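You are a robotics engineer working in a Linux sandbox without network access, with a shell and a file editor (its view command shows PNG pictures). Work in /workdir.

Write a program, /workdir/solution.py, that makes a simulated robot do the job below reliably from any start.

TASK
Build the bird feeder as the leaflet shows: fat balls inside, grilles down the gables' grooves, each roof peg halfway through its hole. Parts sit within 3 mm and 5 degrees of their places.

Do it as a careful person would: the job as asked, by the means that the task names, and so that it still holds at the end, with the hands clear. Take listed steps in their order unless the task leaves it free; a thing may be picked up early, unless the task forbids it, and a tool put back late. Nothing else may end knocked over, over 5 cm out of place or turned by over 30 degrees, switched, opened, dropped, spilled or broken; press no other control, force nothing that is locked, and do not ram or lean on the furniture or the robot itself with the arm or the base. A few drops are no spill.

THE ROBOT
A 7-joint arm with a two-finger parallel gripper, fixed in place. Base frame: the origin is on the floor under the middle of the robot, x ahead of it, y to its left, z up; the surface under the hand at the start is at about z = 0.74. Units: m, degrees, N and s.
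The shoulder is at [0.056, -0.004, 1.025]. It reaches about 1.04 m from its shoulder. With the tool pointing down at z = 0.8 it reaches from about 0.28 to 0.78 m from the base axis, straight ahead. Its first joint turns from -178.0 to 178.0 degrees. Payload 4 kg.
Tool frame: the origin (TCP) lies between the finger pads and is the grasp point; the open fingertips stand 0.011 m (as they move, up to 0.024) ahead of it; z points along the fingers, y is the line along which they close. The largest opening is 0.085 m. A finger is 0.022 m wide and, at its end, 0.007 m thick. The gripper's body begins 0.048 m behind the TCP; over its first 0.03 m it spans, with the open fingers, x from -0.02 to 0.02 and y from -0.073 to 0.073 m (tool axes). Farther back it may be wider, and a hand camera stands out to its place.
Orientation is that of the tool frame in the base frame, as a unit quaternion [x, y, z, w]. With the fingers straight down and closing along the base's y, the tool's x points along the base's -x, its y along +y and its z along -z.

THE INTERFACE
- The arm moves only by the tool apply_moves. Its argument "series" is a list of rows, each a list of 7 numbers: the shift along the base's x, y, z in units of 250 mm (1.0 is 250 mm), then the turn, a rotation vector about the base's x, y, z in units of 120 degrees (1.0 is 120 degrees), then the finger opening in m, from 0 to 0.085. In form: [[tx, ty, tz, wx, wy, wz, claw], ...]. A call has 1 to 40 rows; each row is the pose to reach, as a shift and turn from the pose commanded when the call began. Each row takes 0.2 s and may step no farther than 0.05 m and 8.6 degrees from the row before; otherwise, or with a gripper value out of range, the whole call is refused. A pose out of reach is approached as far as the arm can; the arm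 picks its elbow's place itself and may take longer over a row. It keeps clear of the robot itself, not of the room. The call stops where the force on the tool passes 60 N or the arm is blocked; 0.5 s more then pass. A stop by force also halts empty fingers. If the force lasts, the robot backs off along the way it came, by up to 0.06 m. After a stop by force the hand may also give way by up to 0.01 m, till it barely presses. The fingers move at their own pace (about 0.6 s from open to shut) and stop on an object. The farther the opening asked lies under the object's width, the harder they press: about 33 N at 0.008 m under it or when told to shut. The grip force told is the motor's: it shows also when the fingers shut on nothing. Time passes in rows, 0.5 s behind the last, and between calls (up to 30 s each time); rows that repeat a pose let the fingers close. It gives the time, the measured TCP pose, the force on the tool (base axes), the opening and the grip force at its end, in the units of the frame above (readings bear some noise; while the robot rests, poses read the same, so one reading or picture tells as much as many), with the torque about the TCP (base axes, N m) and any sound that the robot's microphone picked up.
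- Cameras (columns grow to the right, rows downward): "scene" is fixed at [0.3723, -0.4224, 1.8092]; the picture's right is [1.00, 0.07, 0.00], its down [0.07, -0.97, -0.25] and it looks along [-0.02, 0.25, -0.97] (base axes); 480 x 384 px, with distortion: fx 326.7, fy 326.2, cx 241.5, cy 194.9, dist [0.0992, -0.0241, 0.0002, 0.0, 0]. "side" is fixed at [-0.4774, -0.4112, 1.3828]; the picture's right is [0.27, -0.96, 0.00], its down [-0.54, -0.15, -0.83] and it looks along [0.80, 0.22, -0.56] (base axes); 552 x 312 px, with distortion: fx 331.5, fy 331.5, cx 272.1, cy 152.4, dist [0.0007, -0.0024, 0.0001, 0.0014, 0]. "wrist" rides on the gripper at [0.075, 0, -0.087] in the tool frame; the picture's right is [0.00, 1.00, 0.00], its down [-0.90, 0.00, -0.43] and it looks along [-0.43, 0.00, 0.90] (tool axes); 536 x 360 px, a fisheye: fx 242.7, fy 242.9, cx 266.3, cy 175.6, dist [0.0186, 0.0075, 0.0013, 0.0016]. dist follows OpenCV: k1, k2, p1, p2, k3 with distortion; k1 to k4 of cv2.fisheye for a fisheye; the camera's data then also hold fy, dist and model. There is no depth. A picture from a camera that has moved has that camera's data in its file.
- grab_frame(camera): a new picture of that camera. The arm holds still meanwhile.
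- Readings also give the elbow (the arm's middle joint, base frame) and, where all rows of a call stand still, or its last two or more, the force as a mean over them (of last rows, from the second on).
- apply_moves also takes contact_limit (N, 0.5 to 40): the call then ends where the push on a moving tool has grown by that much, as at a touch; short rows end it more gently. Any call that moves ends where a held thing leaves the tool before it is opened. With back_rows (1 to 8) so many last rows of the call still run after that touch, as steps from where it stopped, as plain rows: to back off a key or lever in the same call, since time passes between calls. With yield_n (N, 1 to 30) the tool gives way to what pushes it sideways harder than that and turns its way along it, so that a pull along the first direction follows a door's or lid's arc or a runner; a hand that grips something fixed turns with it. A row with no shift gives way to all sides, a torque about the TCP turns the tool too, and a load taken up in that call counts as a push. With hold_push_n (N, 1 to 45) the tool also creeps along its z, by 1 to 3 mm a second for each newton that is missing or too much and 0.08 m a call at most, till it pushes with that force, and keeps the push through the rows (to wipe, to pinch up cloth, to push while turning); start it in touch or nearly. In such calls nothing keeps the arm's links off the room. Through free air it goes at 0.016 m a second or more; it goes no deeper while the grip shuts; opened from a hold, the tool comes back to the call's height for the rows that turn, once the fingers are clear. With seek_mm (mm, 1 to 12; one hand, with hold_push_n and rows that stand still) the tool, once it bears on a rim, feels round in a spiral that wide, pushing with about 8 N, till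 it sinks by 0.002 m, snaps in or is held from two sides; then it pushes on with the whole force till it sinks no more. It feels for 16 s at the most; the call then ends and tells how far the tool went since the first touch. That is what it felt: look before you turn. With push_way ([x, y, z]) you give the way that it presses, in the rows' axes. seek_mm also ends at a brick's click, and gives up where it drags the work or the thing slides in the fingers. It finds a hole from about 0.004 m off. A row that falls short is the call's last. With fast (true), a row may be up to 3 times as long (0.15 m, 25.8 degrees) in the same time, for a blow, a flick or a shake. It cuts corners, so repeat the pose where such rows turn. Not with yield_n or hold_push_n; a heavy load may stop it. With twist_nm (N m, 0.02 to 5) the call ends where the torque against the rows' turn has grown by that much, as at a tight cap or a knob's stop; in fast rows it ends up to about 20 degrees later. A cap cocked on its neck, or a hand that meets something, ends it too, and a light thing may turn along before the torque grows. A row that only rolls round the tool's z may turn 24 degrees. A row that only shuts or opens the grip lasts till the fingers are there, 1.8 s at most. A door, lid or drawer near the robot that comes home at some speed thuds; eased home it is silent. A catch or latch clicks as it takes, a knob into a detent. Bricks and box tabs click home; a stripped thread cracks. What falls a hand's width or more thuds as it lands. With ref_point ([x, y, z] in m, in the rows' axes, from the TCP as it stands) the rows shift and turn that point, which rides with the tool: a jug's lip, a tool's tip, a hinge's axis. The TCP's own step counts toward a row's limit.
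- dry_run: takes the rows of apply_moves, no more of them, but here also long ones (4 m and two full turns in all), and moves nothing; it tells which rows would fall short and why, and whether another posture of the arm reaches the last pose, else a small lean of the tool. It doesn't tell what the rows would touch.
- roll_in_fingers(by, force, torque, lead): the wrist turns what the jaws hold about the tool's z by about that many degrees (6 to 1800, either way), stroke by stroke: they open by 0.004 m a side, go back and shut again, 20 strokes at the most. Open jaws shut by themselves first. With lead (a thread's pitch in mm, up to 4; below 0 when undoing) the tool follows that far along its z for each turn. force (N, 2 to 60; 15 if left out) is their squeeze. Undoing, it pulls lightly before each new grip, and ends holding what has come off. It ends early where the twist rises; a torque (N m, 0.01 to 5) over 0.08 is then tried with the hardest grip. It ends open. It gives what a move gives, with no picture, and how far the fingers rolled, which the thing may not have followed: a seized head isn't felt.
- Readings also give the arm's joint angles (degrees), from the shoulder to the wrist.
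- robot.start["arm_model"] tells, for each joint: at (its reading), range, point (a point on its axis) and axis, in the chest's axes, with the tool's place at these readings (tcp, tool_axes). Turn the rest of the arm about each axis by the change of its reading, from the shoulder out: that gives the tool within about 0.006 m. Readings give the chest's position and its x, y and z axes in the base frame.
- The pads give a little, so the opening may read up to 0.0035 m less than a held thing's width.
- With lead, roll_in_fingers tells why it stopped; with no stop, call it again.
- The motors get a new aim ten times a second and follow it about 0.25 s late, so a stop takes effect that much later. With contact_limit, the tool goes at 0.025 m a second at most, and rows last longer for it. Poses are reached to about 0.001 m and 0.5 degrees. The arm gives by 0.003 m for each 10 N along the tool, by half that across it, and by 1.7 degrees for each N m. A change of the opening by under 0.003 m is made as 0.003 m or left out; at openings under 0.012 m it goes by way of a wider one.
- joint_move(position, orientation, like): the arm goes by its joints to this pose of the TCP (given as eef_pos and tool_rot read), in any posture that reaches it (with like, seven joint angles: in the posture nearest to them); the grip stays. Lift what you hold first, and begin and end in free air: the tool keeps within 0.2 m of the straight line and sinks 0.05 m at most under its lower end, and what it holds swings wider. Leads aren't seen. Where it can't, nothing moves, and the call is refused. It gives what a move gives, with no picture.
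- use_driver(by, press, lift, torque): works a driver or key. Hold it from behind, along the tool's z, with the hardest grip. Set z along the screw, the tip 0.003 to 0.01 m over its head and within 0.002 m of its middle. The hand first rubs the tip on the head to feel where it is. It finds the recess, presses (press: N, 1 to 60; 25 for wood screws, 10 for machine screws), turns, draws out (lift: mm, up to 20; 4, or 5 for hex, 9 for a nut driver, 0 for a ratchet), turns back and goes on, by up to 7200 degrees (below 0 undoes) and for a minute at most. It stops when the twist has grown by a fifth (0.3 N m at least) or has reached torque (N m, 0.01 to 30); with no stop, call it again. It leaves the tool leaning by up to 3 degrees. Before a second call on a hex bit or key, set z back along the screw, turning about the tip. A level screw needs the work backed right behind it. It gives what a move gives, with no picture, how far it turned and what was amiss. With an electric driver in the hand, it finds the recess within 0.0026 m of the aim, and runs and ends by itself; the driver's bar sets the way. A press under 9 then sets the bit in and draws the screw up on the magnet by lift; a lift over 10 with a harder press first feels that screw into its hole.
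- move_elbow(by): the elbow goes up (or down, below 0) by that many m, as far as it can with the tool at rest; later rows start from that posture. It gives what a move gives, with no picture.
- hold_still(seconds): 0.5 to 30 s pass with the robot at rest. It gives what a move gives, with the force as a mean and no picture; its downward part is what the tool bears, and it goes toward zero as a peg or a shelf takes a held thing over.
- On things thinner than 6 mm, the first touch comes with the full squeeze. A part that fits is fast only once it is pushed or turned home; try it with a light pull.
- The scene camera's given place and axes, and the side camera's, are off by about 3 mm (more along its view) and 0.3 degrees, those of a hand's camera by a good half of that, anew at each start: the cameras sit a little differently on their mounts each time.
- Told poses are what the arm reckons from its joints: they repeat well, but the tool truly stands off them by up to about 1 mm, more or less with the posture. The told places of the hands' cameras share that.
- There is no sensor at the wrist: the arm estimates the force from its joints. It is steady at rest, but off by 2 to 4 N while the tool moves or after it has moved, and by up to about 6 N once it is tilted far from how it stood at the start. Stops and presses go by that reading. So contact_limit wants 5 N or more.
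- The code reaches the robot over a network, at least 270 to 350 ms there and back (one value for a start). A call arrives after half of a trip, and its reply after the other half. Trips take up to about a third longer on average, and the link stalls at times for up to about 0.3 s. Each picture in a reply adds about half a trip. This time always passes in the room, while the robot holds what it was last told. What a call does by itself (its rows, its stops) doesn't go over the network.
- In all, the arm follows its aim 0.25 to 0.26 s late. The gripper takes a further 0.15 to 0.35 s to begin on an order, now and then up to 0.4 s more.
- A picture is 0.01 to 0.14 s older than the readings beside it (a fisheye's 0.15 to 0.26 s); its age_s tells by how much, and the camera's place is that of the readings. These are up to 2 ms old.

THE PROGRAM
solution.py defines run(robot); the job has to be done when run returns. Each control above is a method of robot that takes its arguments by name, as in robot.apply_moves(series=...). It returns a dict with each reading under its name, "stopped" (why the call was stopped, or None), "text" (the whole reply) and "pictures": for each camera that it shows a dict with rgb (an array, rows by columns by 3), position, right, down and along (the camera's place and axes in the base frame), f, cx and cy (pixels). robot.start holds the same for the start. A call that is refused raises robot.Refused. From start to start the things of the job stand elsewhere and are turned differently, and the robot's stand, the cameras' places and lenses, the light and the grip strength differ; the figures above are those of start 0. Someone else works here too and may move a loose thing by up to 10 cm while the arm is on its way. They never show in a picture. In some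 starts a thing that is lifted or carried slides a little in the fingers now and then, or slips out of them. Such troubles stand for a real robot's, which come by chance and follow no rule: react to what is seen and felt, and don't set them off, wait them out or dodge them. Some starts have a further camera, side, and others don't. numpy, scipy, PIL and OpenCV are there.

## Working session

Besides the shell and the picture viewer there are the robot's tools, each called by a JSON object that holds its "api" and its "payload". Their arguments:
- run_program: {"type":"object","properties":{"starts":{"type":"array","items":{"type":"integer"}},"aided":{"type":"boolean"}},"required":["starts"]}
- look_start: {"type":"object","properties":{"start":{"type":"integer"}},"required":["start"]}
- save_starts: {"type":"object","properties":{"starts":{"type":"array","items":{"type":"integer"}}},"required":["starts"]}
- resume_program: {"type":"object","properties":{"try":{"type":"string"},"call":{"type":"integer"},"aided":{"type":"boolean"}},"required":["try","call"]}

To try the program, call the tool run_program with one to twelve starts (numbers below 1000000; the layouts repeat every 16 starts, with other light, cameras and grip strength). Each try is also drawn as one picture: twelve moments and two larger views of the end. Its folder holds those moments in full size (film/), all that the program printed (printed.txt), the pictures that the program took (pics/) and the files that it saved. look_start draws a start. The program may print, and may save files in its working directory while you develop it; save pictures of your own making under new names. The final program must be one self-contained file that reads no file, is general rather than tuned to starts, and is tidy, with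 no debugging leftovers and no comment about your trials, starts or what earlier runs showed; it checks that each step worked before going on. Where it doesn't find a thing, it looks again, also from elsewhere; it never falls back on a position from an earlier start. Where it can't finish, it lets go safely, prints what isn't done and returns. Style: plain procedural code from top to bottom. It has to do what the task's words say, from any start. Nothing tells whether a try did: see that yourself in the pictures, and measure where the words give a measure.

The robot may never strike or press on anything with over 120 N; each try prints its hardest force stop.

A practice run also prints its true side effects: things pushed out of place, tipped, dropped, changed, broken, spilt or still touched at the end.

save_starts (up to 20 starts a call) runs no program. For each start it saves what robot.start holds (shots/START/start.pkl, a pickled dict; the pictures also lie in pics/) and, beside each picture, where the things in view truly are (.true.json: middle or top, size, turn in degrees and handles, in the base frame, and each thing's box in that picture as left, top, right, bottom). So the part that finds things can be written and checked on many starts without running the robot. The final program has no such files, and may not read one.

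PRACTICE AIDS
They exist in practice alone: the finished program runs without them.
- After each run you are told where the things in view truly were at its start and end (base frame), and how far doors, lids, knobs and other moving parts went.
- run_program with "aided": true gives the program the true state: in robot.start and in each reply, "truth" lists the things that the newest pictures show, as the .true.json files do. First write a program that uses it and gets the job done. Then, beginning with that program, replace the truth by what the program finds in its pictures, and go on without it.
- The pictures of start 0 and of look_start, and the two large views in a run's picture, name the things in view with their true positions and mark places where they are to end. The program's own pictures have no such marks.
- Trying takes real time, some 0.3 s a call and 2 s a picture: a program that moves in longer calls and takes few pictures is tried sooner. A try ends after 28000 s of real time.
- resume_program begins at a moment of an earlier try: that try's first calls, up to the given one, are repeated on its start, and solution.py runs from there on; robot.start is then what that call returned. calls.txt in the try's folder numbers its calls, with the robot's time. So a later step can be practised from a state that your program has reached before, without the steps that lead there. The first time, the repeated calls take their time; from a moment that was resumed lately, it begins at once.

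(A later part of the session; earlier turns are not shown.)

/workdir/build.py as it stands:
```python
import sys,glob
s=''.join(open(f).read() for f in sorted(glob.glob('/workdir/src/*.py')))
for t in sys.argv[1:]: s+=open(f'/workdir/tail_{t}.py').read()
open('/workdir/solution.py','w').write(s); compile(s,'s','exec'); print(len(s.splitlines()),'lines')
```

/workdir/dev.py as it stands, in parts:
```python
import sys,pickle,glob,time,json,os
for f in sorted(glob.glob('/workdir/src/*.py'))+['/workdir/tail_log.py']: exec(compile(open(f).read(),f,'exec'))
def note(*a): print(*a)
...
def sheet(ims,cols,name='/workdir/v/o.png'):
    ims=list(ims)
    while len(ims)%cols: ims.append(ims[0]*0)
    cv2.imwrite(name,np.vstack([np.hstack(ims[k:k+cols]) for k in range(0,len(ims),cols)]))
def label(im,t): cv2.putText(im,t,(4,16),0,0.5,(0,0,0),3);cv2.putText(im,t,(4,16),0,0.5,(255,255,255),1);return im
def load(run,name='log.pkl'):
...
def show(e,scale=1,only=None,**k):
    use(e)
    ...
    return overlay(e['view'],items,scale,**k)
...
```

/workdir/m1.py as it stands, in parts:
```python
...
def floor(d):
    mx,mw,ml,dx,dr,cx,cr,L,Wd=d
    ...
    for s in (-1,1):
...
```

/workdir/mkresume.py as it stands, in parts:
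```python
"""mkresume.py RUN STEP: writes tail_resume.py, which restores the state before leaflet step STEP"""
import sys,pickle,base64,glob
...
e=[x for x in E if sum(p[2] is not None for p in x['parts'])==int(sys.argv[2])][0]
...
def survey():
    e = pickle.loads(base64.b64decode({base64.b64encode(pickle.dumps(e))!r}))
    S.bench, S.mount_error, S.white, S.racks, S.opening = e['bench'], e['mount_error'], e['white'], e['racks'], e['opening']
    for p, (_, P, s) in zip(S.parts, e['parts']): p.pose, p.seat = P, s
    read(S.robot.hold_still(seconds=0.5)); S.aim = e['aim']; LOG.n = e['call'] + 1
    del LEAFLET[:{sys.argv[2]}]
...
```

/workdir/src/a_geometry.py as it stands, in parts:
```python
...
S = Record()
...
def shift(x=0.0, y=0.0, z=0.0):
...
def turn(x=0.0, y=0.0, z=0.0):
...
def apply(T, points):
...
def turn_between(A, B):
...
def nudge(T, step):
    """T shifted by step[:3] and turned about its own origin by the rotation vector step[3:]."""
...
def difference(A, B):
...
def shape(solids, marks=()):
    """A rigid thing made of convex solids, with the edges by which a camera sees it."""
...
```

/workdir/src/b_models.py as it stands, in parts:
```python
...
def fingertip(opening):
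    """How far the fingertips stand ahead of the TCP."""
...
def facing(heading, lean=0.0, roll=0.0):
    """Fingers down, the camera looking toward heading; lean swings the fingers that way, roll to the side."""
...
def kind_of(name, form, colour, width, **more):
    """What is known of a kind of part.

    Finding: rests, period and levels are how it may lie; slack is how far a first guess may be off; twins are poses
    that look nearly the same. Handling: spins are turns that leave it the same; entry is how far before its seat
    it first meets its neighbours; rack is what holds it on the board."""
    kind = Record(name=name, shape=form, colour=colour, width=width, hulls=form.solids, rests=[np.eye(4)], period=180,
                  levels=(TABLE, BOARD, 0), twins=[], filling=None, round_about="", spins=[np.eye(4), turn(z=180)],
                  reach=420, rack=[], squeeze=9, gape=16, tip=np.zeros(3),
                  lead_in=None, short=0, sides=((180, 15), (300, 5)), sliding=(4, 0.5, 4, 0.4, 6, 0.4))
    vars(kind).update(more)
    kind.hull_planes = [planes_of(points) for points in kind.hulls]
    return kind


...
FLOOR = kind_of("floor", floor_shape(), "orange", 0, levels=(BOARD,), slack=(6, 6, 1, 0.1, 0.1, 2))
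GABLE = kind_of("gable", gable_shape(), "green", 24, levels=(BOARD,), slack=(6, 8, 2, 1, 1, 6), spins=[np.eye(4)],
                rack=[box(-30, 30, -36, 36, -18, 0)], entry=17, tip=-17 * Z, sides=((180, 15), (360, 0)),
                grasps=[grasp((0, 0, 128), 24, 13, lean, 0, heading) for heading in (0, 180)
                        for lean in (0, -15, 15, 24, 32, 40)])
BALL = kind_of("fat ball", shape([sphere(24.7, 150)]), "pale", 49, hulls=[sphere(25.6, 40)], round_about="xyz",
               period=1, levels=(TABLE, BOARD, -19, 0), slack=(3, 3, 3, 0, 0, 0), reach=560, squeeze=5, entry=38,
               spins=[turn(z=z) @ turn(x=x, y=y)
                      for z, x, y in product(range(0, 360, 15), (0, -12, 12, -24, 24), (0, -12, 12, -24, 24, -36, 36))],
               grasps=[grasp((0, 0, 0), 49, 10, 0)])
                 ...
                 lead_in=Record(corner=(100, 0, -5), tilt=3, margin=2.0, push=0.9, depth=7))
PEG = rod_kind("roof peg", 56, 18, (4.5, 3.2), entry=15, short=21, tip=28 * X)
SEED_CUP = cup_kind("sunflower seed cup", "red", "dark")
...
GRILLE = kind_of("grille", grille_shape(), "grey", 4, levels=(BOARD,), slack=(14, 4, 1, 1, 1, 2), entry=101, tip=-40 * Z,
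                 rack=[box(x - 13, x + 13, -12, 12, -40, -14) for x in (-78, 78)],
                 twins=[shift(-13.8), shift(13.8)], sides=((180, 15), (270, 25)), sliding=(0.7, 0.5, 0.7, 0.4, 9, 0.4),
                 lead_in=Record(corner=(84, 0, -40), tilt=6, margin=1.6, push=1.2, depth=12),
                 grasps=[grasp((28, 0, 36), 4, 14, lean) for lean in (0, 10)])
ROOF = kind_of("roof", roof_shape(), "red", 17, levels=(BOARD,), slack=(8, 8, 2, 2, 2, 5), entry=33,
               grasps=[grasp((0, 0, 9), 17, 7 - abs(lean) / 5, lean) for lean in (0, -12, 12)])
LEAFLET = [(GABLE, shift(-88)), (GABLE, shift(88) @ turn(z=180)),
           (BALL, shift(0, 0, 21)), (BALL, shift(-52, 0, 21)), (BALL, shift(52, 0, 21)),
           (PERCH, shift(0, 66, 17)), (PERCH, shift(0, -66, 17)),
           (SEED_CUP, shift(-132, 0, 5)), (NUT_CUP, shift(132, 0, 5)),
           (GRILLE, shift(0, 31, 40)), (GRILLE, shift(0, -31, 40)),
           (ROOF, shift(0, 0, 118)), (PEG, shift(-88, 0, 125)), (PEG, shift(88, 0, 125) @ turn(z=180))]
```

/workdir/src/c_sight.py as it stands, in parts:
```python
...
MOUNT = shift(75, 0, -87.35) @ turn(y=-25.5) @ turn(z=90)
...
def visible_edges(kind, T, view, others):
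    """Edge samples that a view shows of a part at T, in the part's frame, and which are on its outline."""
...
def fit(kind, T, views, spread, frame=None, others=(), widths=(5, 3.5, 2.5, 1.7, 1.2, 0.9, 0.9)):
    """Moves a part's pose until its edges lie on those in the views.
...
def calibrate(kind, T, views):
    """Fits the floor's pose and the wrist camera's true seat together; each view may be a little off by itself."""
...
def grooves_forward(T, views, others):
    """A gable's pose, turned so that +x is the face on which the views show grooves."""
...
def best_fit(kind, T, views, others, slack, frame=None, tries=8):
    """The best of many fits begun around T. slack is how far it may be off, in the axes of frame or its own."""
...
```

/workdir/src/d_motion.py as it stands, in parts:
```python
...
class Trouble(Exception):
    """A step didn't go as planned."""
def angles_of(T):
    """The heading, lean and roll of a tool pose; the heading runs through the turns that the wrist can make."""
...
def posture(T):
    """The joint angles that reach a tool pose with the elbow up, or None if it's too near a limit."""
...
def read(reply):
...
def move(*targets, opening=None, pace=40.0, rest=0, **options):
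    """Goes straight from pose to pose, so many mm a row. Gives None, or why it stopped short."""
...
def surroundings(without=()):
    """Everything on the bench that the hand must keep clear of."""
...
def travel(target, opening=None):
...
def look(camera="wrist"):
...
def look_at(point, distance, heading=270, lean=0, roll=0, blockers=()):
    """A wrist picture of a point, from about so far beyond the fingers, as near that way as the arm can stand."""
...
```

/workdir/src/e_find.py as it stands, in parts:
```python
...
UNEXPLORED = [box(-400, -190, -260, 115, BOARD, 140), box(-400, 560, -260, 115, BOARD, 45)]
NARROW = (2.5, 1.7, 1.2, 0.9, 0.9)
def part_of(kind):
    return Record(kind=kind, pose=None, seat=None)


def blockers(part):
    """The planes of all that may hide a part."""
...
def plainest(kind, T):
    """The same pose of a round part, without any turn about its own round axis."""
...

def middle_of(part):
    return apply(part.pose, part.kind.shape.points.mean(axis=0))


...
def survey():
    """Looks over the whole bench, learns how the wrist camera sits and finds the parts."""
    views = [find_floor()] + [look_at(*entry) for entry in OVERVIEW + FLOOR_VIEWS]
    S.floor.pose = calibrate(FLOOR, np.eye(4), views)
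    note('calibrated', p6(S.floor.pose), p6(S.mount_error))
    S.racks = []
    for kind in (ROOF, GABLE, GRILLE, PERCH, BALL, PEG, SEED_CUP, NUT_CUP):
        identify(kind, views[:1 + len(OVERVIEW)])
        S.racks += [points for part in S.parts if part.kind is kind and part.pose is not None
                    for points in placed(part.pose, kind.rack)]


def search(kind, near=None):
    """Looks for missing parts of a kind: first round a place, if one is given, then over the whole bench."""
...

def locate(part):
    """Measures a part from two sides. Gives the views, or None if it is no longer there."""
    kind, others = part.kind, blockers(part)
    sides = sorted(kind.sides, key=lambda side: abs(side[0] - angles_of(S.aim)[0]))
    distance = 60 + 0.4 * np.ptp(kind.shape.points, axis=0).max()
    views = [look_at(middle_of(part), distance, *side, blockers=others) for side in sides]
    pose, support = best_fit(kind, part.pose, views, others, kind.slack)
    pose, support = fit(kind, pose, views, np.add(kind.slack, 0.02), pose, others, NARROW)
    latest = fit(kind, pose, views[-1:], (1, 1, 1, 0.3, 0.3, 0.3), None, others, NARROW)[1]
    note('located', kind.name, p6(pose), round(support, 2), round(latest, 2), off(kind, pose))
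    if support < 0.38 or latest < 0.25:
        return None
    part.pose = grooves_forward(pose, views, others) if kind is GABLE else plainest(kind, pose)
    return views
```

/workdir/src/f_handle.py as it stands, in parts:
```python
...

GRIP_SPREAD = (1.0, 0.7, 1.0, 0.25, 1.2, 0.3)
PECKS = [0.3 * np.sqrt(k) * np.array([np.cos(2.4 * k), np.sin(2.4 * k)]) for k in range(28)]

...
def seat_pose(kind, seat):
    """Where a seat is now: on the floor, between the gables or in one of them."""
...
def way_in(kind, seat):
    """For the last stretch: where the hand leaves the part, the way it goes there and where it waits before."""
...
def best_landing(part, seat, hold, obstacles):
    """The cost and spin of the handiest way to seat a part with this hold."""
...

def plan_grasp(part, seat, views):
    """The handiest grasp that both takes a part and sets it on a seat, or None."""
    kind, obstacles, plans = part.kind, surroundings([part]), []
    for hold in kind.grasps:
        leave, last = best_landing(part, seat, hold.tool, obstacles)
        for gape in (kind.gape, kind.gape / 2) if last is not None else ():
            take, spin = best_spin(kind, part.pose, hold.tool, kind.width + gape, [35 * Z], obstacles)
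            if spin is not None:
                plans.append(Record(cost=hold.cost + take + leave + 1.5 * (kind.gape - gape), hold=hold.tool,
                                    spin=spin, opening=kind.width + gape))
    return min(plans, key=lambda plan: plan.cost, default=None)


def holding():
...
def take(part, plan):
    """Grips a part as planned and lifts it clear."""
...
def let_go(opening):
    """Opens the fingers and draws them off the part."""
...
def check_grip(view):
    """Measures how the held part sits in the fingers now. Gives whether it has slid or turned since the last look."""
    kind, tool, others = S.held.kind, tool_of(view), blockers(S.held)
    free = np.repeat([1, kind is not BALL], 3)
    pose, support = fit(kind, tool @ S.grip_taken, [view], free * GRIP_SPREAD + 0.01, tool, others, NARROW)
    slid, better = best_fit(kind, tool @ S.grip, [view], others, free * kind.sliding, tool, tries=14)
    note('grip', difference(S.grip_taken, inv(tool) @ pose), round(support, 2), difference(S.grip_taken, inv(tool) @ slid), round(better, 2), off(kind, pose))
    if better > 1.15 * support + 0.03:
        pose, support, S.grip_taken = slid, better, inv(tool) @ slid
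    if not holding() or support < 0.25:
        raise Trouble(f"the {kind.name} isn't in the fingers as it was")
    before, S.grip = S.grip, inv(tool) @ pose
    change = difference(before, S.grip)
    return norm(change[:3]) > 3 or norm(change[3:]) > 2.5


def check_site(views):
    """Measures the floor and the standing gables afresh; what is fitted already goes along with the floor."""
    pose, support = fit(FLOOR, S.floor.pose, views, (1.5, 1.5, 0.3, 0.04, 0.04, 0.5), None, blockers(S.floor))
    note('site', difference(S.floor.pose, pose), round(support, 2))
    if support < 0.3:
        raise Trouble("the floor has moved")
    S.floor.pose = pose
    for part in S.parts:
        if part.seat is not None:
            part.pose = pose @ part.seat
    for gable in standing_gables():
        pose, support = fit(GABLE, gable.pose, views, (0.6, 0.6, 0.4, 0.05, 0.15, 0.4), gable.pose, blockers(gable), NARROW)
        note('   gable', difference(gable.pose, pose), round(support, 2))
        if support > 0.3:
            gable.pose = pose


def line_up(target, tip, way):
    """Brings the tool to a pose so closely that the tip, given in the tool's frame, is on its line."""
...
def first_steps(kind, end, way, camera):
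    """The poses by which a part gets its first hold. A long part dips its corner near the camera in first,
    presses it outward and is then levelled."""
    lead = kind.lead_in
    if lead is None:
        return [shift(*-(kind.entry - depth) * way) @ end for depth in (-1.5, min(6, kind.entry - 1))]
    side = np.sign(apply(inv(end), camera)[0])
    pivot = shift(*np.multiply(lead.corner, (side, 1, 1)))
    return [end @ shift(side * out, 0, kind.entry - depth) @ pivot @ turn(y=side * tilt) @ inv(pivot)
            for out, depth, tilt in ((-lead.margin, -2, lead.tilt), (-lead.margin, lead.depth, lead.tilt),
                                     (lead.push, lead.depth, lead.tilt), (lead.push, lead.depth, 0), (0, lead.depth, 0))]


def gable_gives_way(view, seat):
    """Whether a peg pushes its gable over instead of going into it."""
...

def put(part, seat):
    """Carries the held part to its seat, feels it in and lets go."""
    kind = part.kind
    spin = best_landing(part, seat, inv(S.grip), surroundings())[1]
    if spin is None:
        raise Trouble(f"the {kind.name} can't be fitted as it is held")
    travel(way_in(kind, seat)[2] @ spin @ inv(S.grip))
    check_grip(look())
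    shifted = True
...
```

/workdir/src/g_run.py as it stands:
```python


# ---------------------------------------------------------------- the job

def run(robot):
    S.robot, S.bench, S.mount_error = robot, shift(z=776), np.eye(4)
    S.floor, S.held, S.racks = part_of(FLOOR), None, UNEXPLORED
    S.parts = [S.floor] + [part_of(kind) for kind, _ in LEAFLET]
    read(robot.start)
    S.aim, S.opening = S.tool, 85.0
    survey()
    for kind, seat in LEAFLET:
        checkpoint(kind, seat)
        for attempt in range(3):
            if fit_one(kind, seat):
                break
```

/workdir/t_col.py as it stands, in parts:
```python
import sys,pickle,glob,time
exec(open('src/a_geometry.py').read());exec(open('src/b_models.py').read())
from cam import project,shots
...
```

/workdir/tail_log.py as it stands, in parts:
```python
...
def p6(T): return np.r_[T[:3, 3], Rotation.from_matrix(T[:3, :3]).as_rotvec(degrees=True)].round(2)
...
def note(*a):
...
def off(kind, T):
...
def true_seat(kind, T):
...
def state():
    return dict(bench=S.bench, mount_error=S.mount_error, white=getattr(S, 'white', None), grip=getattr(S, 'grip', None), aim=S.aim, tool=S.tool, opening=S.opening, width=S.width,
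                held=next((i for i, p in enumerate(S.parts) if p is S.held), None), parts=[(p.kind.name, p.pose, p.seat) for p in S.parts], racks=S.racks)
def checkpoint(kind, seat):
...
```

View /workdir/v/o.png

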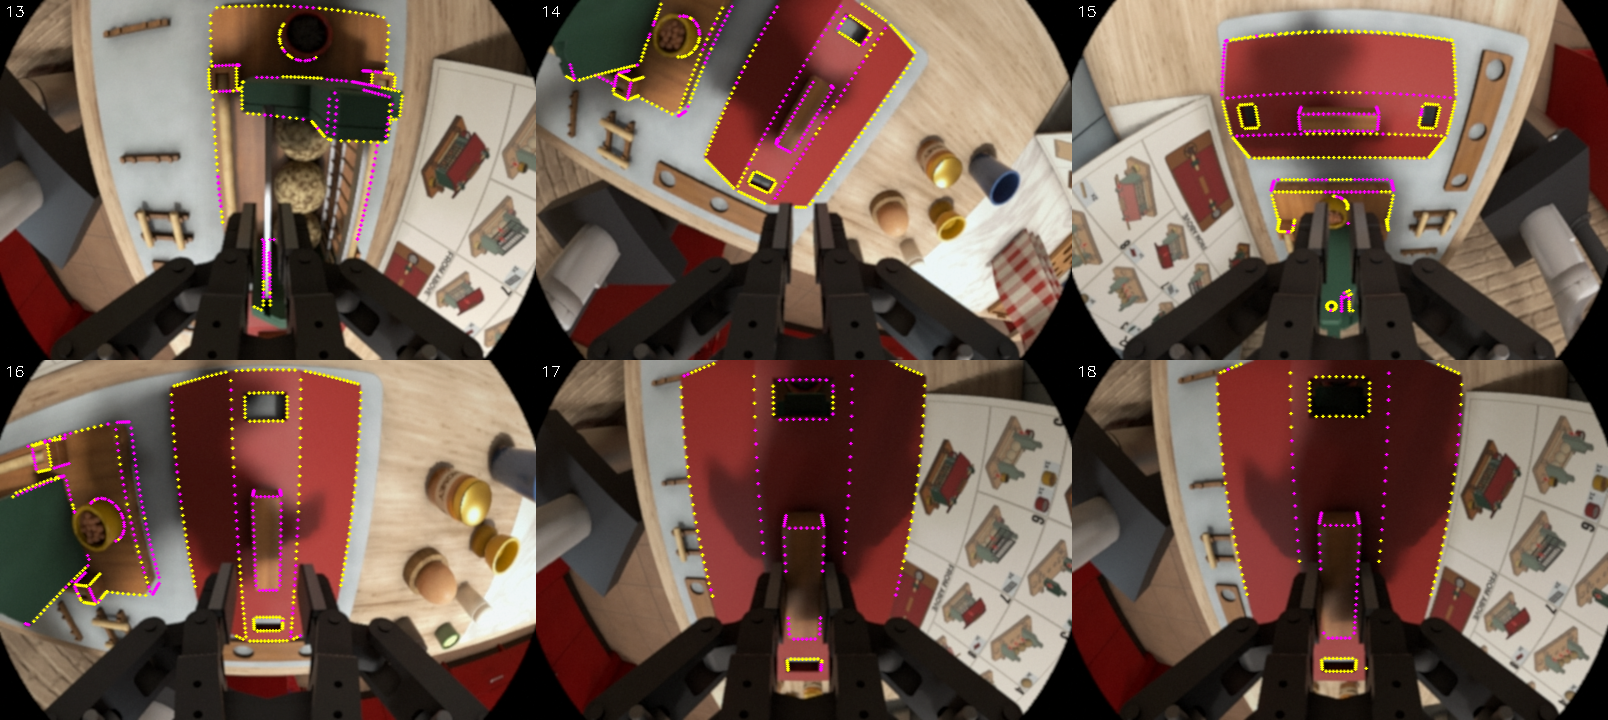

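```bash
cd /workdir; python - <<'E'
s=open('src/f_handle.py').read()
s=s.replace("""    pose, support = fit(FLOOR, S.floor.pose, views, (1.5, 1.5, 0.3, 0.04, 0.04, 0.5), None, blockers(S.floor))
    note('site', difference(S.floor.pose, pose), round(support, 2))
""","""    others = blockers(S.floor)
    if sum(len(visible_edges(FLOOR, S.floor_measured, view, others)[0]) for view in views) < 50:
        return
    pose, support = fit(FLOOR, S.floor_measured, views, (0.8, 0.8, 0.3, 0.04, 0.04, 0.3), None, others, (3.5,) + NARROW)
    note('site', difference(S.floor_measured, pose), round(support, 2))
""")
open('src/f_handle.py','w').write(s)
s=open('src/e_find.py').read()
s=s.replace("S.floor.pose = calibrate(","S.floor.pose = S.floor_measured = calibrate(")
open('src/e_find.py','w').write(s)
s=open('mkresume.py').read()
s=s.replace("    read(S.robot.hold","    S.floor_measured = e.get('floor_measured', S.floor.pose)\n    read(S.robot.hold")
open('mkresume.py','w').write(s)
s=open('tail_log.py').read()
s=s.replace("racks=S.racks)","racks=S.racks, floor_measured=getattr(S, 'floor_measured', None))")
open('tail_log.py','w').write(s)
E
python mkresume.py 013_start0 11; python build.py log resume; grep "^34[01]" runs/013_start0/calls.txt
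```

```text
runs/013_start0 call 340
1260 lines
340 689.2 s grab_frame
341 692.7 s apply_moves
```

{"api": "resume_program", "payload": {"try": "013_start0", "call": 340, "aided": true}}

```text
start 0: the program ran to its end; ended at 1019 s after 246 calls; force stops 0; side effects: feeder peg is still touched; picture: runs/014_start0/film.png
truly, at the start (base frame, m): green gable middle [0.651, -0.12, 0.832], turned -135.0 degrees; wire grille middle [0.565, -0.071, 0.792], turned -135.0 degrees; short roof peg middle [0.242, -0.246, 0.767], turned -135.0 degrees; long perch middle [0.357, -0.131, 0.767], turned -135.0 degrees; sunflower seed cup middle [0.675, -0.054, 0.767], turned -81.0 degrees; green gable middle [0.601, -0.17, 0.832], turned 45.0 degrees; wire grille middle [0.526, -0.033, 0.792], turned -135.0 degrees; short roof peg middle [0.21, -0.214, 0.767], turned -135.0 degrees; long perch middle [0.325, -0.099, 0.767], turned -135.0 degrees; peanut cup middle [0.4, 0.03, 0.767], turned 1.0 degrees; fat ball middle [0.152, -0.279, 0.781], turned -135.0 degrees; fat ball middle [0.063, -0.31, 0.776], turned 135.0 degrees; fat ball middle [-0.01, -0.402, 0.776], turned 77.0 degrees; red feeder roof middle [0.194, -0.477, 0.78], turned -45.0 degrees; joinery board middle [0.357, -0.251, 0.759], turned -135.0 degrees; feeder floor middle [0.396, -0.29, 0.776], turned -135.0 degrees
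truly, at the end (base frame, m): green gable middle [0.332, -0.354, 0.838], turned -135.0 degrees; wire grille middle [0.416, -0.314, 0.816], turned -135.0 degrees; short roof peg middle [0.483, -0.202, 0.896], turned -135.0 degrees; long perch middle [0.442, -0.338, 0.793], turned -135.0 degrees; sunflower seed cup middle [0.489, -0.198, 0.781], turned 49.0 degrees; green gable middle [0.457, -0.229, 0.838], turned 45.0 degrees; wire grille middle [0.372, -0.27, 0.816], turned -135.0 degrees; short roof peg middle [0.21, -0.215, 0.767], turned -135.0 degrees; long perch middle [0.348, -0.244, 0.793], turned -135.0 degrees; peanut cup middle [0.301, -0.385, 0.781], turned -107.0 degrees; fat ball middle [0.395, -0.291, 0.797], turned -135.0 degrees; fat ball middle [0.432, -0.255, 0.797], turned -152.0 degrees; red feeder roof middle [0.395, -0.292, 0.884], turned 45.0 degrees; feeder floor middle [0.395, -0.291, 0.776], turned -135.0 degrees; joinery board middle [0.357, -0.252, 0.759], turned -135.0 degrees; bird feeder leaflet middle [0.514, -0.522, 0.873], turned -137.0 degrees
y", line 1200, in run
    if fit_one(kind, seat):
       ~~~~~~~^^^^^^^^^^^^
  File "solution.py", line 1177, in fit_one
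    put(part, seat)
    ~~~^^^^^^^^^^^^
  File "solution.py", line 1135, in put
    raise Trouble(f"the {kind.name} doesn't go in")
<run_path>.Trouble: the roof peg doesn't go in
```

```bash
cd /workdir; grep -v "candidate\| site\|\]  gable" runs/014_start0/log.txt | cut -c1-150 | head -62; cat > t7.py <<'E'
exec(open('dev.py').read())
L=load('014_start0');print(len(L))
sheet([label(show(L[i],1,only=[ROOF,PEG,GABLE]),str(i)) for i in (5,6,7,8,9,10,11,12,13)],3)
E
python t7.py
```

```text
[341/0] ===== roof [0. 0. 118.] call 341 real 76 cpu 0 clock 690.7
[345/2] located roof [273.14 -11.29 13.05 -0.08 0.32 89.58] 0.67 0.65 vs truth [-1. -1.2 -1.] yaw -0 tilt 0
[345/2] plan 1.9 [269.58 0.26 -0.15] 33
[347/3] last look [-0.6 0.02 0.21 0.05 0.07 -0.04] 0.63 vs truth [-1.6 -1.1 -0.7] yaw -0 tilt 0
[350/3] gripped 17.9 31.4 [-0.42 0.29 0.41 0.14 -0.01 -0.09]
[354/4] grip [0.66 -0.59 -0.96 -0.13 0.22 0.47] 0.51 [0.72 -0.76 -1.01 -0.26 0.2 0.55] 0.51 vs truth [1. -1.1 0.4] yaw -0 tilt 0
[356/5] grip [0.92 -0.64 -0.93 -0.15 0.11 0.47] 0.53 [0.95 -0.76 -1.01 -0.27 0.14 0.55] 0.54 vs truth [0.2 -1.5 0.3] yaw -0 tilt 0
[357/5]  lined [0.04 -0.18 34.08] [0.17 -0.16 -0.09]
[359/6] grip [0.66 -0.6 -1.41 -0.19 -0.1 0.48] 0.52 [0.69 -0.73 -1.54 -0.33 -0.16 0.54] 0.53 vs truth [0.3 -1.6 0.6] yaw -0 tilt 0
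[361/6] put 0 0.38 [0.4 -0.11 0.38] [0.17 -0.16 -0.09] [-0.2, -0.1, 0.3] True False
[365/7] FITTED roof [0.8 0.3] 0.54 [0.78 -0.07 118.14 -0.2 -0.24 -0.12] TRUE [-0.9 2.1 118.] yaw 180 tilt 0 floor [-0.9 2.1 0.]
[365/7] ===== roof peg [-88. 0. 125.] call 365 real 110 cpu 3 clock 736.4
[369/9] located roof peg [75.15 -140.39 -9.01 -0.1 -3.4 -0.13] 0.67 0.7 vs truth [-0.9 -2. -0.] yaw 0 tilt 0
[369/9] plan 35.5 [359.87 3.4 0.] 26
[372/10] last look [-0.94 0.37 -0.27 0. 0.01 -0.02] 0.57 vs truth [-1.9 -1.6 -0.3] yaw 0 tilt 0
[375/10] gripped 10.0 33.3 [-0.37 -0.39 0.13 -0.19 0.03 0.01]
[378/11] grip [0.86 -0.62 -0.45 0.03 -1.23 0.23] 0.43 [2.34 -0.55 -7.57 0.4 10.94 0.33] 0.61 vs truth [-1.7 -1.7 -1.2] yaw -179 tilt 7
[380/12] grip [0.03 -0.21 0.2 0.05 0.67 0.29] 0.57 [0.66 -0.32 -0.77 -0.06 1.38 0.71] 0.58 vs truth [-4.2 -0.9 5.7] yaw 180 tilt 9
[382/12]  lined [-17.59 0.46 2.57] [0.45 -0.08 0.16]
[382/12] put 0 17.61 [-17.59 0.46 2.57] [0.45 -0.08 0.16] [1.0, 1.4, 7.4] True False
[387/12]  lined [-16.66 0.16 -0.31] [0.33 -0.14 -0.11]
[389/13] grip [0.22 -0.07 0.65 0.01 0.13 0.04] 0.57 [1.33 -0.02 5.19 -0.24 10.98 0.01] 0.6 vs truth [-4.5 -1. 3.6] yaw -180 tilt 15
[389/13]  gives [9.36 -0.28 0.51] vs truth [-4.2 -1.3 -0.1] yaw 180 tilt 3
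[389/13] put 1 11.81 [-11.83 -0.7 -0.52] [0.03 0.09 0.12] [3.8, 3.9, 8.4] False True
[392/14] grip [0.15 0.02 0.2 -0.01 -0.75 -0.08] 0.5 [0.08 -0.33 -2.18 -0.13 -6.01 0.62] 0.58 vs truth [-4.6 -0.7 4.5] yaw 180 tilt 15
[397/14]  lined [-16.74 -0.37 -0.52] [-0.55 -0.15 0.17]
[399/15] grip [0.3 -0.12 0.51 0.02 0.2 0.08] 0.58 [0.57 0.18 5.83 -0.13 9.41 -0.45] 0.59 vs truth [-3.7 -1. 3.9] yaw -179 tilt 14
[399/15]  gives [8.57 0.06 0.36] vs truth [-3.8 -0.9 0.4] yaw 180 tilt 4
[399/15] put 2 10.9 [-10.94 -0.71 0.43] [-0.39 0.16 -0.18] [3.5, 4.1, 6.1] False True
[402/16] grip [0.13 0.01 -0.02 0. -1.37 0.] 0.52 [-1.35 -0.26 0.52 0.23 -7.52 0.45] 0.57 vs truth [-3.8 -0.5 3.9] yaw 180 tilt 15
[407/16]  lined [-15.91 -0.2 -0.88] [-0.13 -0.11 0.02]
[409/17] grip [0.34 -0.02 0.47 0.01 0.5 0.04] 0.56 [0.68 0.27 6.13 0.16 10.26 -0.74] 0.6 vs truth [-3.3 -0.9 4.1] yaw -180 tilt 13
[409/17]  gives [8.62 0.11 0.27] vs truth [-3.3 -1.2 0.4] yaw 180 tilt 4
[409/17] put 3 10.85 [-10.85 -0.8 -0.14] [-0.21 0.04 0.27] [3.4, 4.7, 3.2] False True
[412/18] grip [0.21 -0.08 -0.18 0.01 -1.18 0.02] 0.51 [-0.34 -0.24 -1.03 -0.14 -5.91 0.24] 0.6 vs truth [-3.9 -0.7 4.2] yaw 180 tilt 15
[416/18]  lined [-16.27 -0.08 -0.33] [-0.18 -0.03 -0.03]
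[418/19] grip [0.26 -0.03 0.58 0.01 0.26 0.05] 0.56 [-0.15 -0.02 5.49 -0.02 6.52 -0.] 0.6 vs truth [-4. -1. 3.7] yaw -180 tilt 13
[418/19]  gives [8.07 -0.2 0.25] vs truth [-3.3 -1.5 0.4] yaw 180 tilt 4
[418/19] put 4 11.12 [-11.16 -0.18 0.16] [-0.22 0.22 0.22] [4.3, 5.0, 6.1] False True
[421/20] grip [0.16 0.03 -0.29 -0. -1.55 -0.05] 0.53 [-1.17 -0.16 0.1 -0.41 -7.74 0.32] 0.55 vs truth [-3.7 -1.2 4.1] yaw -180 tilt 15
[423/20]  lined [-16.45 0.01 -0.1] [-0.28 -0.1 -0.14]
[425/21] grip [0.29 -0.02 0.59 0.01 0.21 0.03] 0.57 [0.2 0.03 5.55 -0.04 7.73 -0.11] 0.59 vs truth [-4. -1.6 3.4] yaw 180 tilt 13
[425/21]  gives [8.32 -0.56 0.16] vs truth [-2.7 -1.3 0.2] yaw -180 tilt 4
[425/21] put 5 11.31 [-11.33 0.44 0.31] [-0.2 0.12 -0.03] [2.6, 4.5, 9.8] False True
[428/22] grip [0.17 0.04 0.21 -0.01 -0.83 -0.09] 0.5 [-0.37 -0.27 -1.48 0.03 -6.53 0.25] 0.59 vs truth [-4.1 -1.5 3.3] yaw 180 tilt 15
[431/22]  lined [-15.43 -1.04 -1.22] [-0.29 -0.21 0.07]
[431/22] put 6 15.48 [-15.43 -1.04 -1.22] [-0.29 -0.21 0.07] [1.1, -0.3, 1.2] True False
[433/22]  lined [-16.52 0.33 -0.1] [0.05 0.16 -0.52]
[435/23] grip [0.29 -0.07 0.59 0.01 0.3 0.08] 0.56 [0.78 0.08 5.98 -0.3 10.19 -0.18] 0.6 vs truth [-3.6 -0.9 3.5] yaw -180 tilt 14
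[435/23]  gives [7.45 0.37 0.51] vs truth [-3.3 -1.3 0.4] yaw 180 tilt 3
[435/23] put 7 11.6 [-11.72 0.26 0.24] [0.05 0.52 -0.26] [3.5, 3.5, 1.5] False True
[438/24] grip [0.14 0.1 -0.04 -0.03 -1.26 -0.18] 0.48 [0.19 -0.22 -2.38 0.18 -5.82 0.32] 0.62 vs truth [-4.3 -0.8 4.1] yaw -179 tilt 15
[440/24]  lined [-17.32 0.12 2.16] [-0.06 0.12 -0.37]
[440/24] put 8 17.3 [-17.32 0.12 2.16] [-0.06 0.12 -0.37] [-2.1, 2.8, 8.9] True False
[446/24]  lined [-16.72 -0.29 0.37] [0.6 -0.04 0.17]
[447/24] put 9 13.05 [-13.13 -0.9 0.04] [0.56 0.47 0.38] [4.5, 4.1, 11.7] True False
[450/25] grip [0.22 0.18 -1.71 0.01 -3.59 -0.09] 0.55 [-0.96 0.22 0.24 -0.28 -7.01 -0.27] 0.62 vs truth [-4. -1.1 6.7] yaw 180 tilt 17
[453/25]  lined [-13.68 -0.21 -1.34] [-0.42 -0.06 -0.1]
[453/25] put 10 13.69 [-13.68 -0.21 -1.34] [-0.42 -0.06 -0.1] [0.5, 4.0, 9.9] True False
[456/25]  lined [-14.9 -0.16 -2.28] [-0.27 0. -0.09]
[456/25] put 11 14.9 [-14.9 -0.16 -2.28] [-0.27 0. -0.09] [1.0, 1.4, 2.1] True False
[459/25]  lined [-15.72 -0.31 0.08] [-0.36 -0.21 -0.25]
49
```

View /workdir/v/o.png

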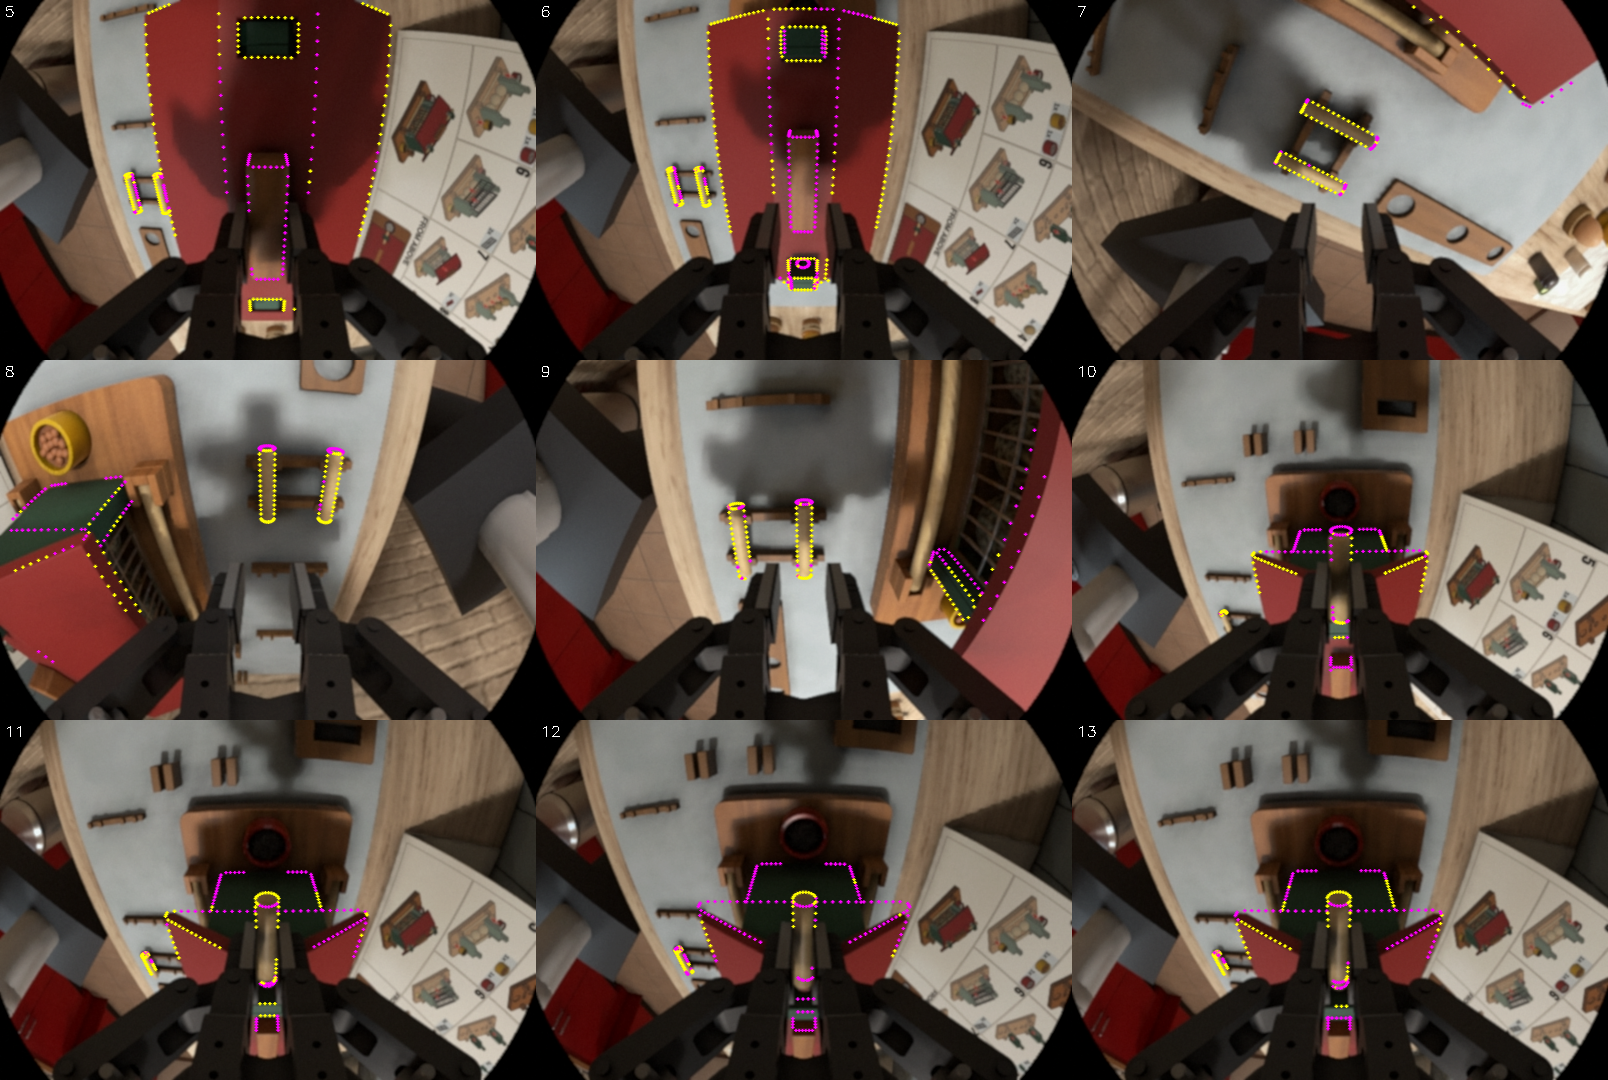

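```bash
cd /workdir; python - <<'E'
s=open('src/b_models.py').read()
s=s.replace("lead_in=None, short=0, sides=((180, 15), (300, 5)), sliding=(4, 0.5, 4, 0.4, 6, 0.4))",
"""lead_in=None, short=0, sides=((180, 15), (300, 5)), play=(1, 0.7, 1, 0.25, 1.2, 0.3),
                  sliding=(4, 0.5, 4, 0.4, 6, 0.4))""")
s=s.replace("""entry=15, short=21, tip=28 * X)""","""entry=15, short=21, tip=28 * X, sides=((200, 15), (290, 5)),
               play=(0.7, 0.5, 0.15, 0.1, 0.2, 0.3), sliding=(3, 0.5, 0.15, 0.1, 0.2, 0.3))""")
s=s.replace("""spins=[turn(z=z) @ turn(x=x, y=y)
""","""play=(1, 0.7, 1, 0, 0, 0), sliding=(4, 0.5, 4, 0, 0, 0),
               spins=[turn(z=z) @ turn(x=x, y=y)
""")
open('src/b_models.py','w').write(s)

s=open('src/e_find.py').read()
s=s.replace("Record(kind=kind, pose=None, seat=None)","Record(kind=kind, pose=None, seat=None, last_seen=None)")
s=s.replace('''def middle_of(part):''','''def levelled(T):
    """T turned so that the steepest of its axes stands upright."""
    steepest = abs(T[2, :3]).argmax()
    return nudge(T, np.r_[0, 0, 0, np.degrees(np.cross(T[:3, steepest] * np.sign(T[2, steepest]), Z))])


def middle_of(part):''')
a=s.index("def locate(part):")
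s=s[:a]+'''def locate(part, expected=None):
    """Measures a part from two sides. It counts as level, or as expected, unless it clearly isn't."""
    kind, others = part.kind, blockers(part)
    sides = sorted(kind.sides, key=lambda side: abs(side[0] - angles_of(S.aim)[0]))
    distance = 60 + 0.4 * np.ptp(kind.shape.points, axis=0).max()
    views = [look_at(middle_of(part), distance, *side, blockers=others) for side in sides]
    pose = best_fit(kind, part.pose, views, others, kind.slack)[0]
    pose, support = fit(kind, pose, views, np.add(kind.slack, 0.02), pose, others, NARROW)
    expected = levelled(plainest(kind, pose)) if expected is None else expected
    plain, nearly = fit(kind, expected, views, (1.5, 1.5, 1, 0.05, 0.05, 1), None, others, NARROW)
    note('   loose', p6(pose), round(support, 2), 'plain', round(nearly, 2))
    if nearly > 0.88 * support:
        pose, support = plain, nearly
    latest = fit(kind, pose, views[-1:], (1, 1, 1, 0.3, 0.3, 0.3), None, others, NARROW)[1]
    note('located', kind.name, p6(pose), round(support, 2), round(latest, 2), off(kind, pose))
    if support < 0.38 or latest < 0.25:
        lose(part, part.pose)
    part.pose = grooves_forward(pose, views, others) if kind is GABLE else plainest(kind, pose)
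    return views


def lose(part, near):
    part.pose, part.seat, part.last_seen = None, None, near[:3, 3]
    raise Trouble(f"the {part.kind.name} isn't where it was")
'''
open('src/e_find.py','w').write(s)

s=open('src/f_handle.py').read()
s=s.replace('''GRIP_SPREAD = (1.0, 0.7, 1.0, 0.25, 1.2, 0.3)
''','')
s=s.replace('''    free = np.repeat([1, kind is not BALL], 3)
''','')
s=s.replace("free * GRIP_SPREAD + 0.01","np.add(kind.play, 0.01)").replace("free * kind.sliding","kind.sliding")
s=s.replace("def plan_grasp(part, seat, views):","def plan_grasp(part, seat):")
s=s.replace('''    lead = kind.lead_in
    if lead is None:''','''    lead = kind.lead_in
    if kind is PEG:
        radii = np.sqrt(np.linspace(0, 1, 50)) * 1.7
        spiral = [(4, r * np.cos(15 * r), r * np.sin(15 * r)) for r in radii]
        return [end @ shift(depth - kind.entry, u, v) for depth, u, v in [(-2, 0, 0)] + spiral + [(4, 0, 0)]]
    if lead is None:''')
s=s.replace('''    presses it outward and is then levelled."""''','''    presses it outward and is then levelled. A peg leans its gable over a little and circles till that drops onto it."""''')
a=s.index("def put(part, seat):")
s=s[:a]+'''def advance(goal, way, beyond, pace, limit):
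    """Goes along a way till the tool is so far beyond a goal, or meets something. Gives why it stopped short."""
    left = (goal - S.tool)[:3, 3] @ way + beyond
    return move(shift(*left * way) @ S.aim, pace=pace, contact_limit=limit) if left > 1 else None


def put(part, seat):
    """Carries the held part to its seat, feels it in and lets go."""
    kind = part.kind
    spin = best_landing(part, seat, inv(S.grip), surroundings())[1]
    if spin is None:
        raise Trouble(f"the {kind.name} can't be fitted as it is held")
    travel(way_in(kind, seat)[2] @ spin @ inv(S.grip))
    check_grip(look())
    shifted = True
    for attempt, (u, v) in enumerate(3 * PECKS[:10] if kind is PEG else PECKS):
        end, way, _ = way_in(kind, seat)
        if shifted or attempt % 5 == 0:
            move(shift(*-(kind.entry + 5) * way) @ end @ spin @ inv(S.grip), pace=5, contact_limit=8)
            view = look()
            check_grip(view)
            check_site([view])
            end, way, _ = way_in(kind, seat)
        end, hold = end @ (shift(0, u, v) if kind is PEG else shift(u, v)), spin @ inv(S.grip)
        steps = [pose @ hold for pose in first_steps(kind, end, way, (end @ hold @ MOUNT)[:3, 3])]
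        tip = apply(inv(hold), kind.tip)
        stopped = line_up(steps[0], tip, way)
        note('   lined', apply(inv(end) @ S.tool, tip) - kind.tip, turn_between(steps[0], S.tool))
        lag = shift(*(S.aim - steps[0])[:3, 3])
        stopped = stopped or move(*[lag @ step for step in steps[1:]], pace=1.5, contact_limit=8 if kind is PEG else 6)
        shifted = False
        if not stopped:
            view = look()
            shifted = check_grip(view) or (kind is PEG and gable_gives_way(view, seat))
        if not (stopped or shifted):
            advance(end @ hold, way, -4, 3, 9) or advance(end @ hold, way, 8 if kind is PEG else 4, 1, 6)
        left = (end @ hold - S.tool)[:3, 3] @ way
        note('put', attempt, round(left, 2), apply(inv(end) @ S.tool, tip) - kind.tip, turn_between(end @ hold, S.tool), S.reply['ft_force'], bool(stopped), shifted)
        if not holding():
            raise Trouble(f"the {kind.name} left the fingers")
        if left < min(3, 0.6 * kind.entry) and not shifted:
            if kind is PEG:
                move(shift(*min(0, left + 1) * way) @ S.aim, pace=2)
            part.pose, part.seat = plainest(kind, S.tool @ S.grip), seat
            let_go(kind.width + 7)
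            return
        move(shift(*-(kind.entry + 4 - left) * way) @ S.aim, pace=4)
    raise Trouble(f"the {kind.name} doesn't go in")


def put_back(part):
    """Sets the held part down where it was taken from."""
    home = part.pose @ inv(S.grip)
    travel(shift(z=40) @ home)
    for u, v in 2 * PECKS[:14]:
        move(shift(u, v, 32) @ home, pace=6)
        advance(home, -Z, 2, 2, 7)
        if part.kind not in (GABLE, GRILLE) or (S.tool - home)[2, 3] < 8:
            break
    let_go(part.kind.width + part.kind.gape)


def misfit(part):
    """How far a part is off its seat, in mm and degrees."""
    seat = S.floor.pose @ part.seat
    twins = [np.eye(4)] + [turn(z=180)] * (part.kind is not GABLE)
    angle = min(norm(turn_between(plainest(part.kind, seat @ twin), part.pose)) for twin in twins)
    return norm((seat - part.pose)[:3, 3]), angle


def push_peg(part):
    """Pushes a started peg on with the shut fingers until it is halfway through its hole."""
    end = seat_pose(PEG, part.seat)
    tools = [end @ shift(-28 - 11, 0, fingertip(0) - 5) @ facing(heading) for heading in (0, 180)]
    tool = min([T for T in tools if posture(T)], key=lambda T: norm(turn_between(T, S.aim)))
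    way = end[:3, 0]
    start = shift(*-28 * way) @ tool
    travel(shift(z=40) @ start, opening=0)
    move(rest=2)
    stopped = move(start, pace=5, contact_limit=8) or move(tool, pace=1.5, contact_limit=9, rest=2)
    note('pushed', difference(S.tool, tool), S.reply['ft_force'], bool(stopped))
    part.pose = plainest(PEG, shift(*(S.tool - tool)[:3, 3] @ way * way) @ end)
    move(shift(*-8 * way) @ S.aim, shift(*45 * Z - 8 * way) @ S.aim, pace=8)
'''
s=s.replace("PECKS = [0.3 * np.sqrt(k) * np.array([np.cos(2.4 * k), np.sin(2.4 * k)]) for k in range(28)]","PECKS = np.array([0.3 * np.sqrt(k) * np.array([np.cos(2.4 * k), np.sin(2.4 * k)]) for k in range(28)])")
open('src/f_handle.py','w').write(s)

open('src/g_run.py','w').write('''

# ---------------------------------------------------------------- the job

def fitted_at(seat):
    return next((part for part in S.parts if part.seat is not None and np.allclose(part.seat, seat)), None)


def sits_right(part):
    """Measures a fitted part and the floor under it."""
    check_site(locate(part, seat_pose(part.kind, part.seat)))
    distance, angle = misfit(part)
    note('FITTED', part.kind.name, round(distance, 1), round(angle, 1), true_seat(part.kind, part.pose))
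    return distance < 2.7 and angle < 4.5


def next_loose(kind, seat):
    """The loose part of a kind that lies nearest to a seat, freshly measured."""
    loose = [part for part in S.parts if part.kind is kind and part.seat is None]
    lost = [part for part in loose if part.pose is None and part.last_seen is not None]
    if lost or all(part.pose is None for part in loose):
        search(kind, lost[0].last_seen if lost else None)
    part = min([part for part in loose if part.pose is not None], key=lambda part: norm((part.pose - seat)[:2, 3]))
    locate(part)
    return part


def try_step(kind, seat):
    """Takes one step of the leaflet on from wherever it stands. Gives whether it is done."""
    part = S.held or fitted_at(seat) or next_loose(kind, seat)
    if part.seat is not None and sits_right(part):
        return True
    if part.seat is None or kind is not PEG:
        if part is not S.held:
            plan = plan_grasp(part, seat)
            if plan is None:
                raise Trouble(f"there is no way to grip the {kind.name}")
            note('plan', round(plan.cost, 1), angles_of(part.pose @ plan.spin @ plan.hold), plan.opening)
            take(part, plan)
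        put(part, seat)
    if kind is PEG:
        push_peg(part)
    return False


def recover():
    """After a trouble: lifts the hand clear, and sets down what it still holds or notes what it has lost."""
    part = S.held
    if part and not holding():
        S.held, part.pose, part.last_seen = None, None, S.tool[:3, 3]
        move(opening=part.kind.width + part.kind.gape, rest=2)
    move(shift(z=np.clip(190 - S.aim[2, 3], 0, 50)) @ S.aim, pace=8, contact_limit=12)
    if S.held:
        put_back(part)


def do_step(kind, seat):
    trouble = None
    for _ in range(10):
        try:
            if trouble:
                recover()
            trouble = None
            if try_step(kind, seat):
                return
        except (Trouble, S.robot.Refused) as error:
            trouble = error
            note('TROUBLE', trouble)
    raise Trouble(trouble or f"a {kind.name} doesn't sit right")


def run(robot):
    S.robot, S.bench, S.mount_error = robot, shift(z=776), np.eye(4)
    S.floor, S.held, S.racks = part_of(FLOOR), None, UNEXPLORED
    S.parts = [S.floor] + [part_of(kind) for kind, _ in LEAFLET]
    read(robot.start)
    S.aim, S.opening = S.tool, 85.0
    survey()
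    for kind, seat in LEAFLET:
        checkpoint(kind, seat)
        do_step(kind, seat)
    move(shift(z=60) @ S.aim)
''')
E
python mkresume.py 014_start0 12; python build.py log resume; grep "^36[456]" runs/014_start0/calls.txt
```

```text
runs/014_start0 call 365
1338 lines
364 736.4 s apply_moves
365 736.7 s grab_frame
366 740.6 s apply_moves
```

{"api": "resume_program", "payload": {"try": "014_start0", "call": 365, "aided": true}}

```text
start 0: the program ran to its end; ended at 941 s after 94 calls; force stops 0; side effects: none; picture: runs/015_start0/film.png
truly, at the start (base frame, m): green gable middle [0.651, -0.12, 0.832], turned -135.0 degrees; wire grille middle [0.565, -0.071, 0.792], turned -135.0 degrees; short roof peg middle [0.242, -0.246, 0.767], turned -135.0 degrees; long perch middle [0.357, -0.131, 0.767], turned -135.0 degrees; sunflower seed cup middle [0.675, -0.054, 0.767], turned -81.0 degrees; green gable middle [0.601, -0.17, 0.832], turned 45.0 degrees; wire grille middle [0.526, -0.033, 0.792], turned -135.0 degrees; short roof peg middle [0.21, -0.214, 0.767], turned -135.0 degrees; long perch middle [0.325, -0.099, 0.767], turned -135.0 degrees; peanut cup middle [0.4, 0.03, 0.767], turned 1.0 degrees; fat ball middle [0.152, -0.279, 0.781], turned -135.0 degrees; fat ball middle [0.063, -0.31, 0.776], turned 135.0 degrees; fat ball middle [-0.01, -0.402, 0.776], turned 77.0 degrees; red feeder roof middle [0.194, -0.477, 0.78], turned -45.0 degrees; joinery board middle [0.357, -0.251, 0.759], turned -135.0 degrees; feeder floor middle [0.396, -0.29, 0.776], turned -135.0 degrees
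truly, at the end (base frame, m): green gable middle [0.333, -0.352, 0.838], turned -135.0 degrees; wire grille middle [0.419, -0.311, 0.816], turned -135.0 degrees; short roof peg middle [0.458, -0.228, 0.9], turned 45.0 degrees; long perch middle [0.443, -0.336, 0.793], turned -135.0 degrees; sunflower seed cup middle [0.49, -0.196, 0.781], turned 49.0 degrees; green gable middle [0.459, -0.227, 0.839], turned 45.0 degrees; wire grille middle [0.375, -0.267, 0.816], turned -135.0 degrees; short roof peg middle [0.332, -0.353, 0.9], turned -135.0 degrees; long perch middle [0.349, -0.243, 0.793], turned -135.0 degrees; peanut cup middle [0.302, -0.384, 0.781], turned -107.0 degrees; fat ball middle [0.396, -0.29, 0.797], turned -135.0 degrees; fat ball middle [0.433, -0.253, 0.797], turned -152.0 degrees; red feeder roof middle [0.396, -0.289, 0.884], turned 45.0 degrees; feeder floor middle [0.396, -0.29, 0.776], turned -135.0 degrees; joinery board middle [0.357, -0.251, 0.759], turned -135.0 degrees; bird feeder leaflet middle [0.514, -0.522, 0.873], turned -137.0 degrees
```

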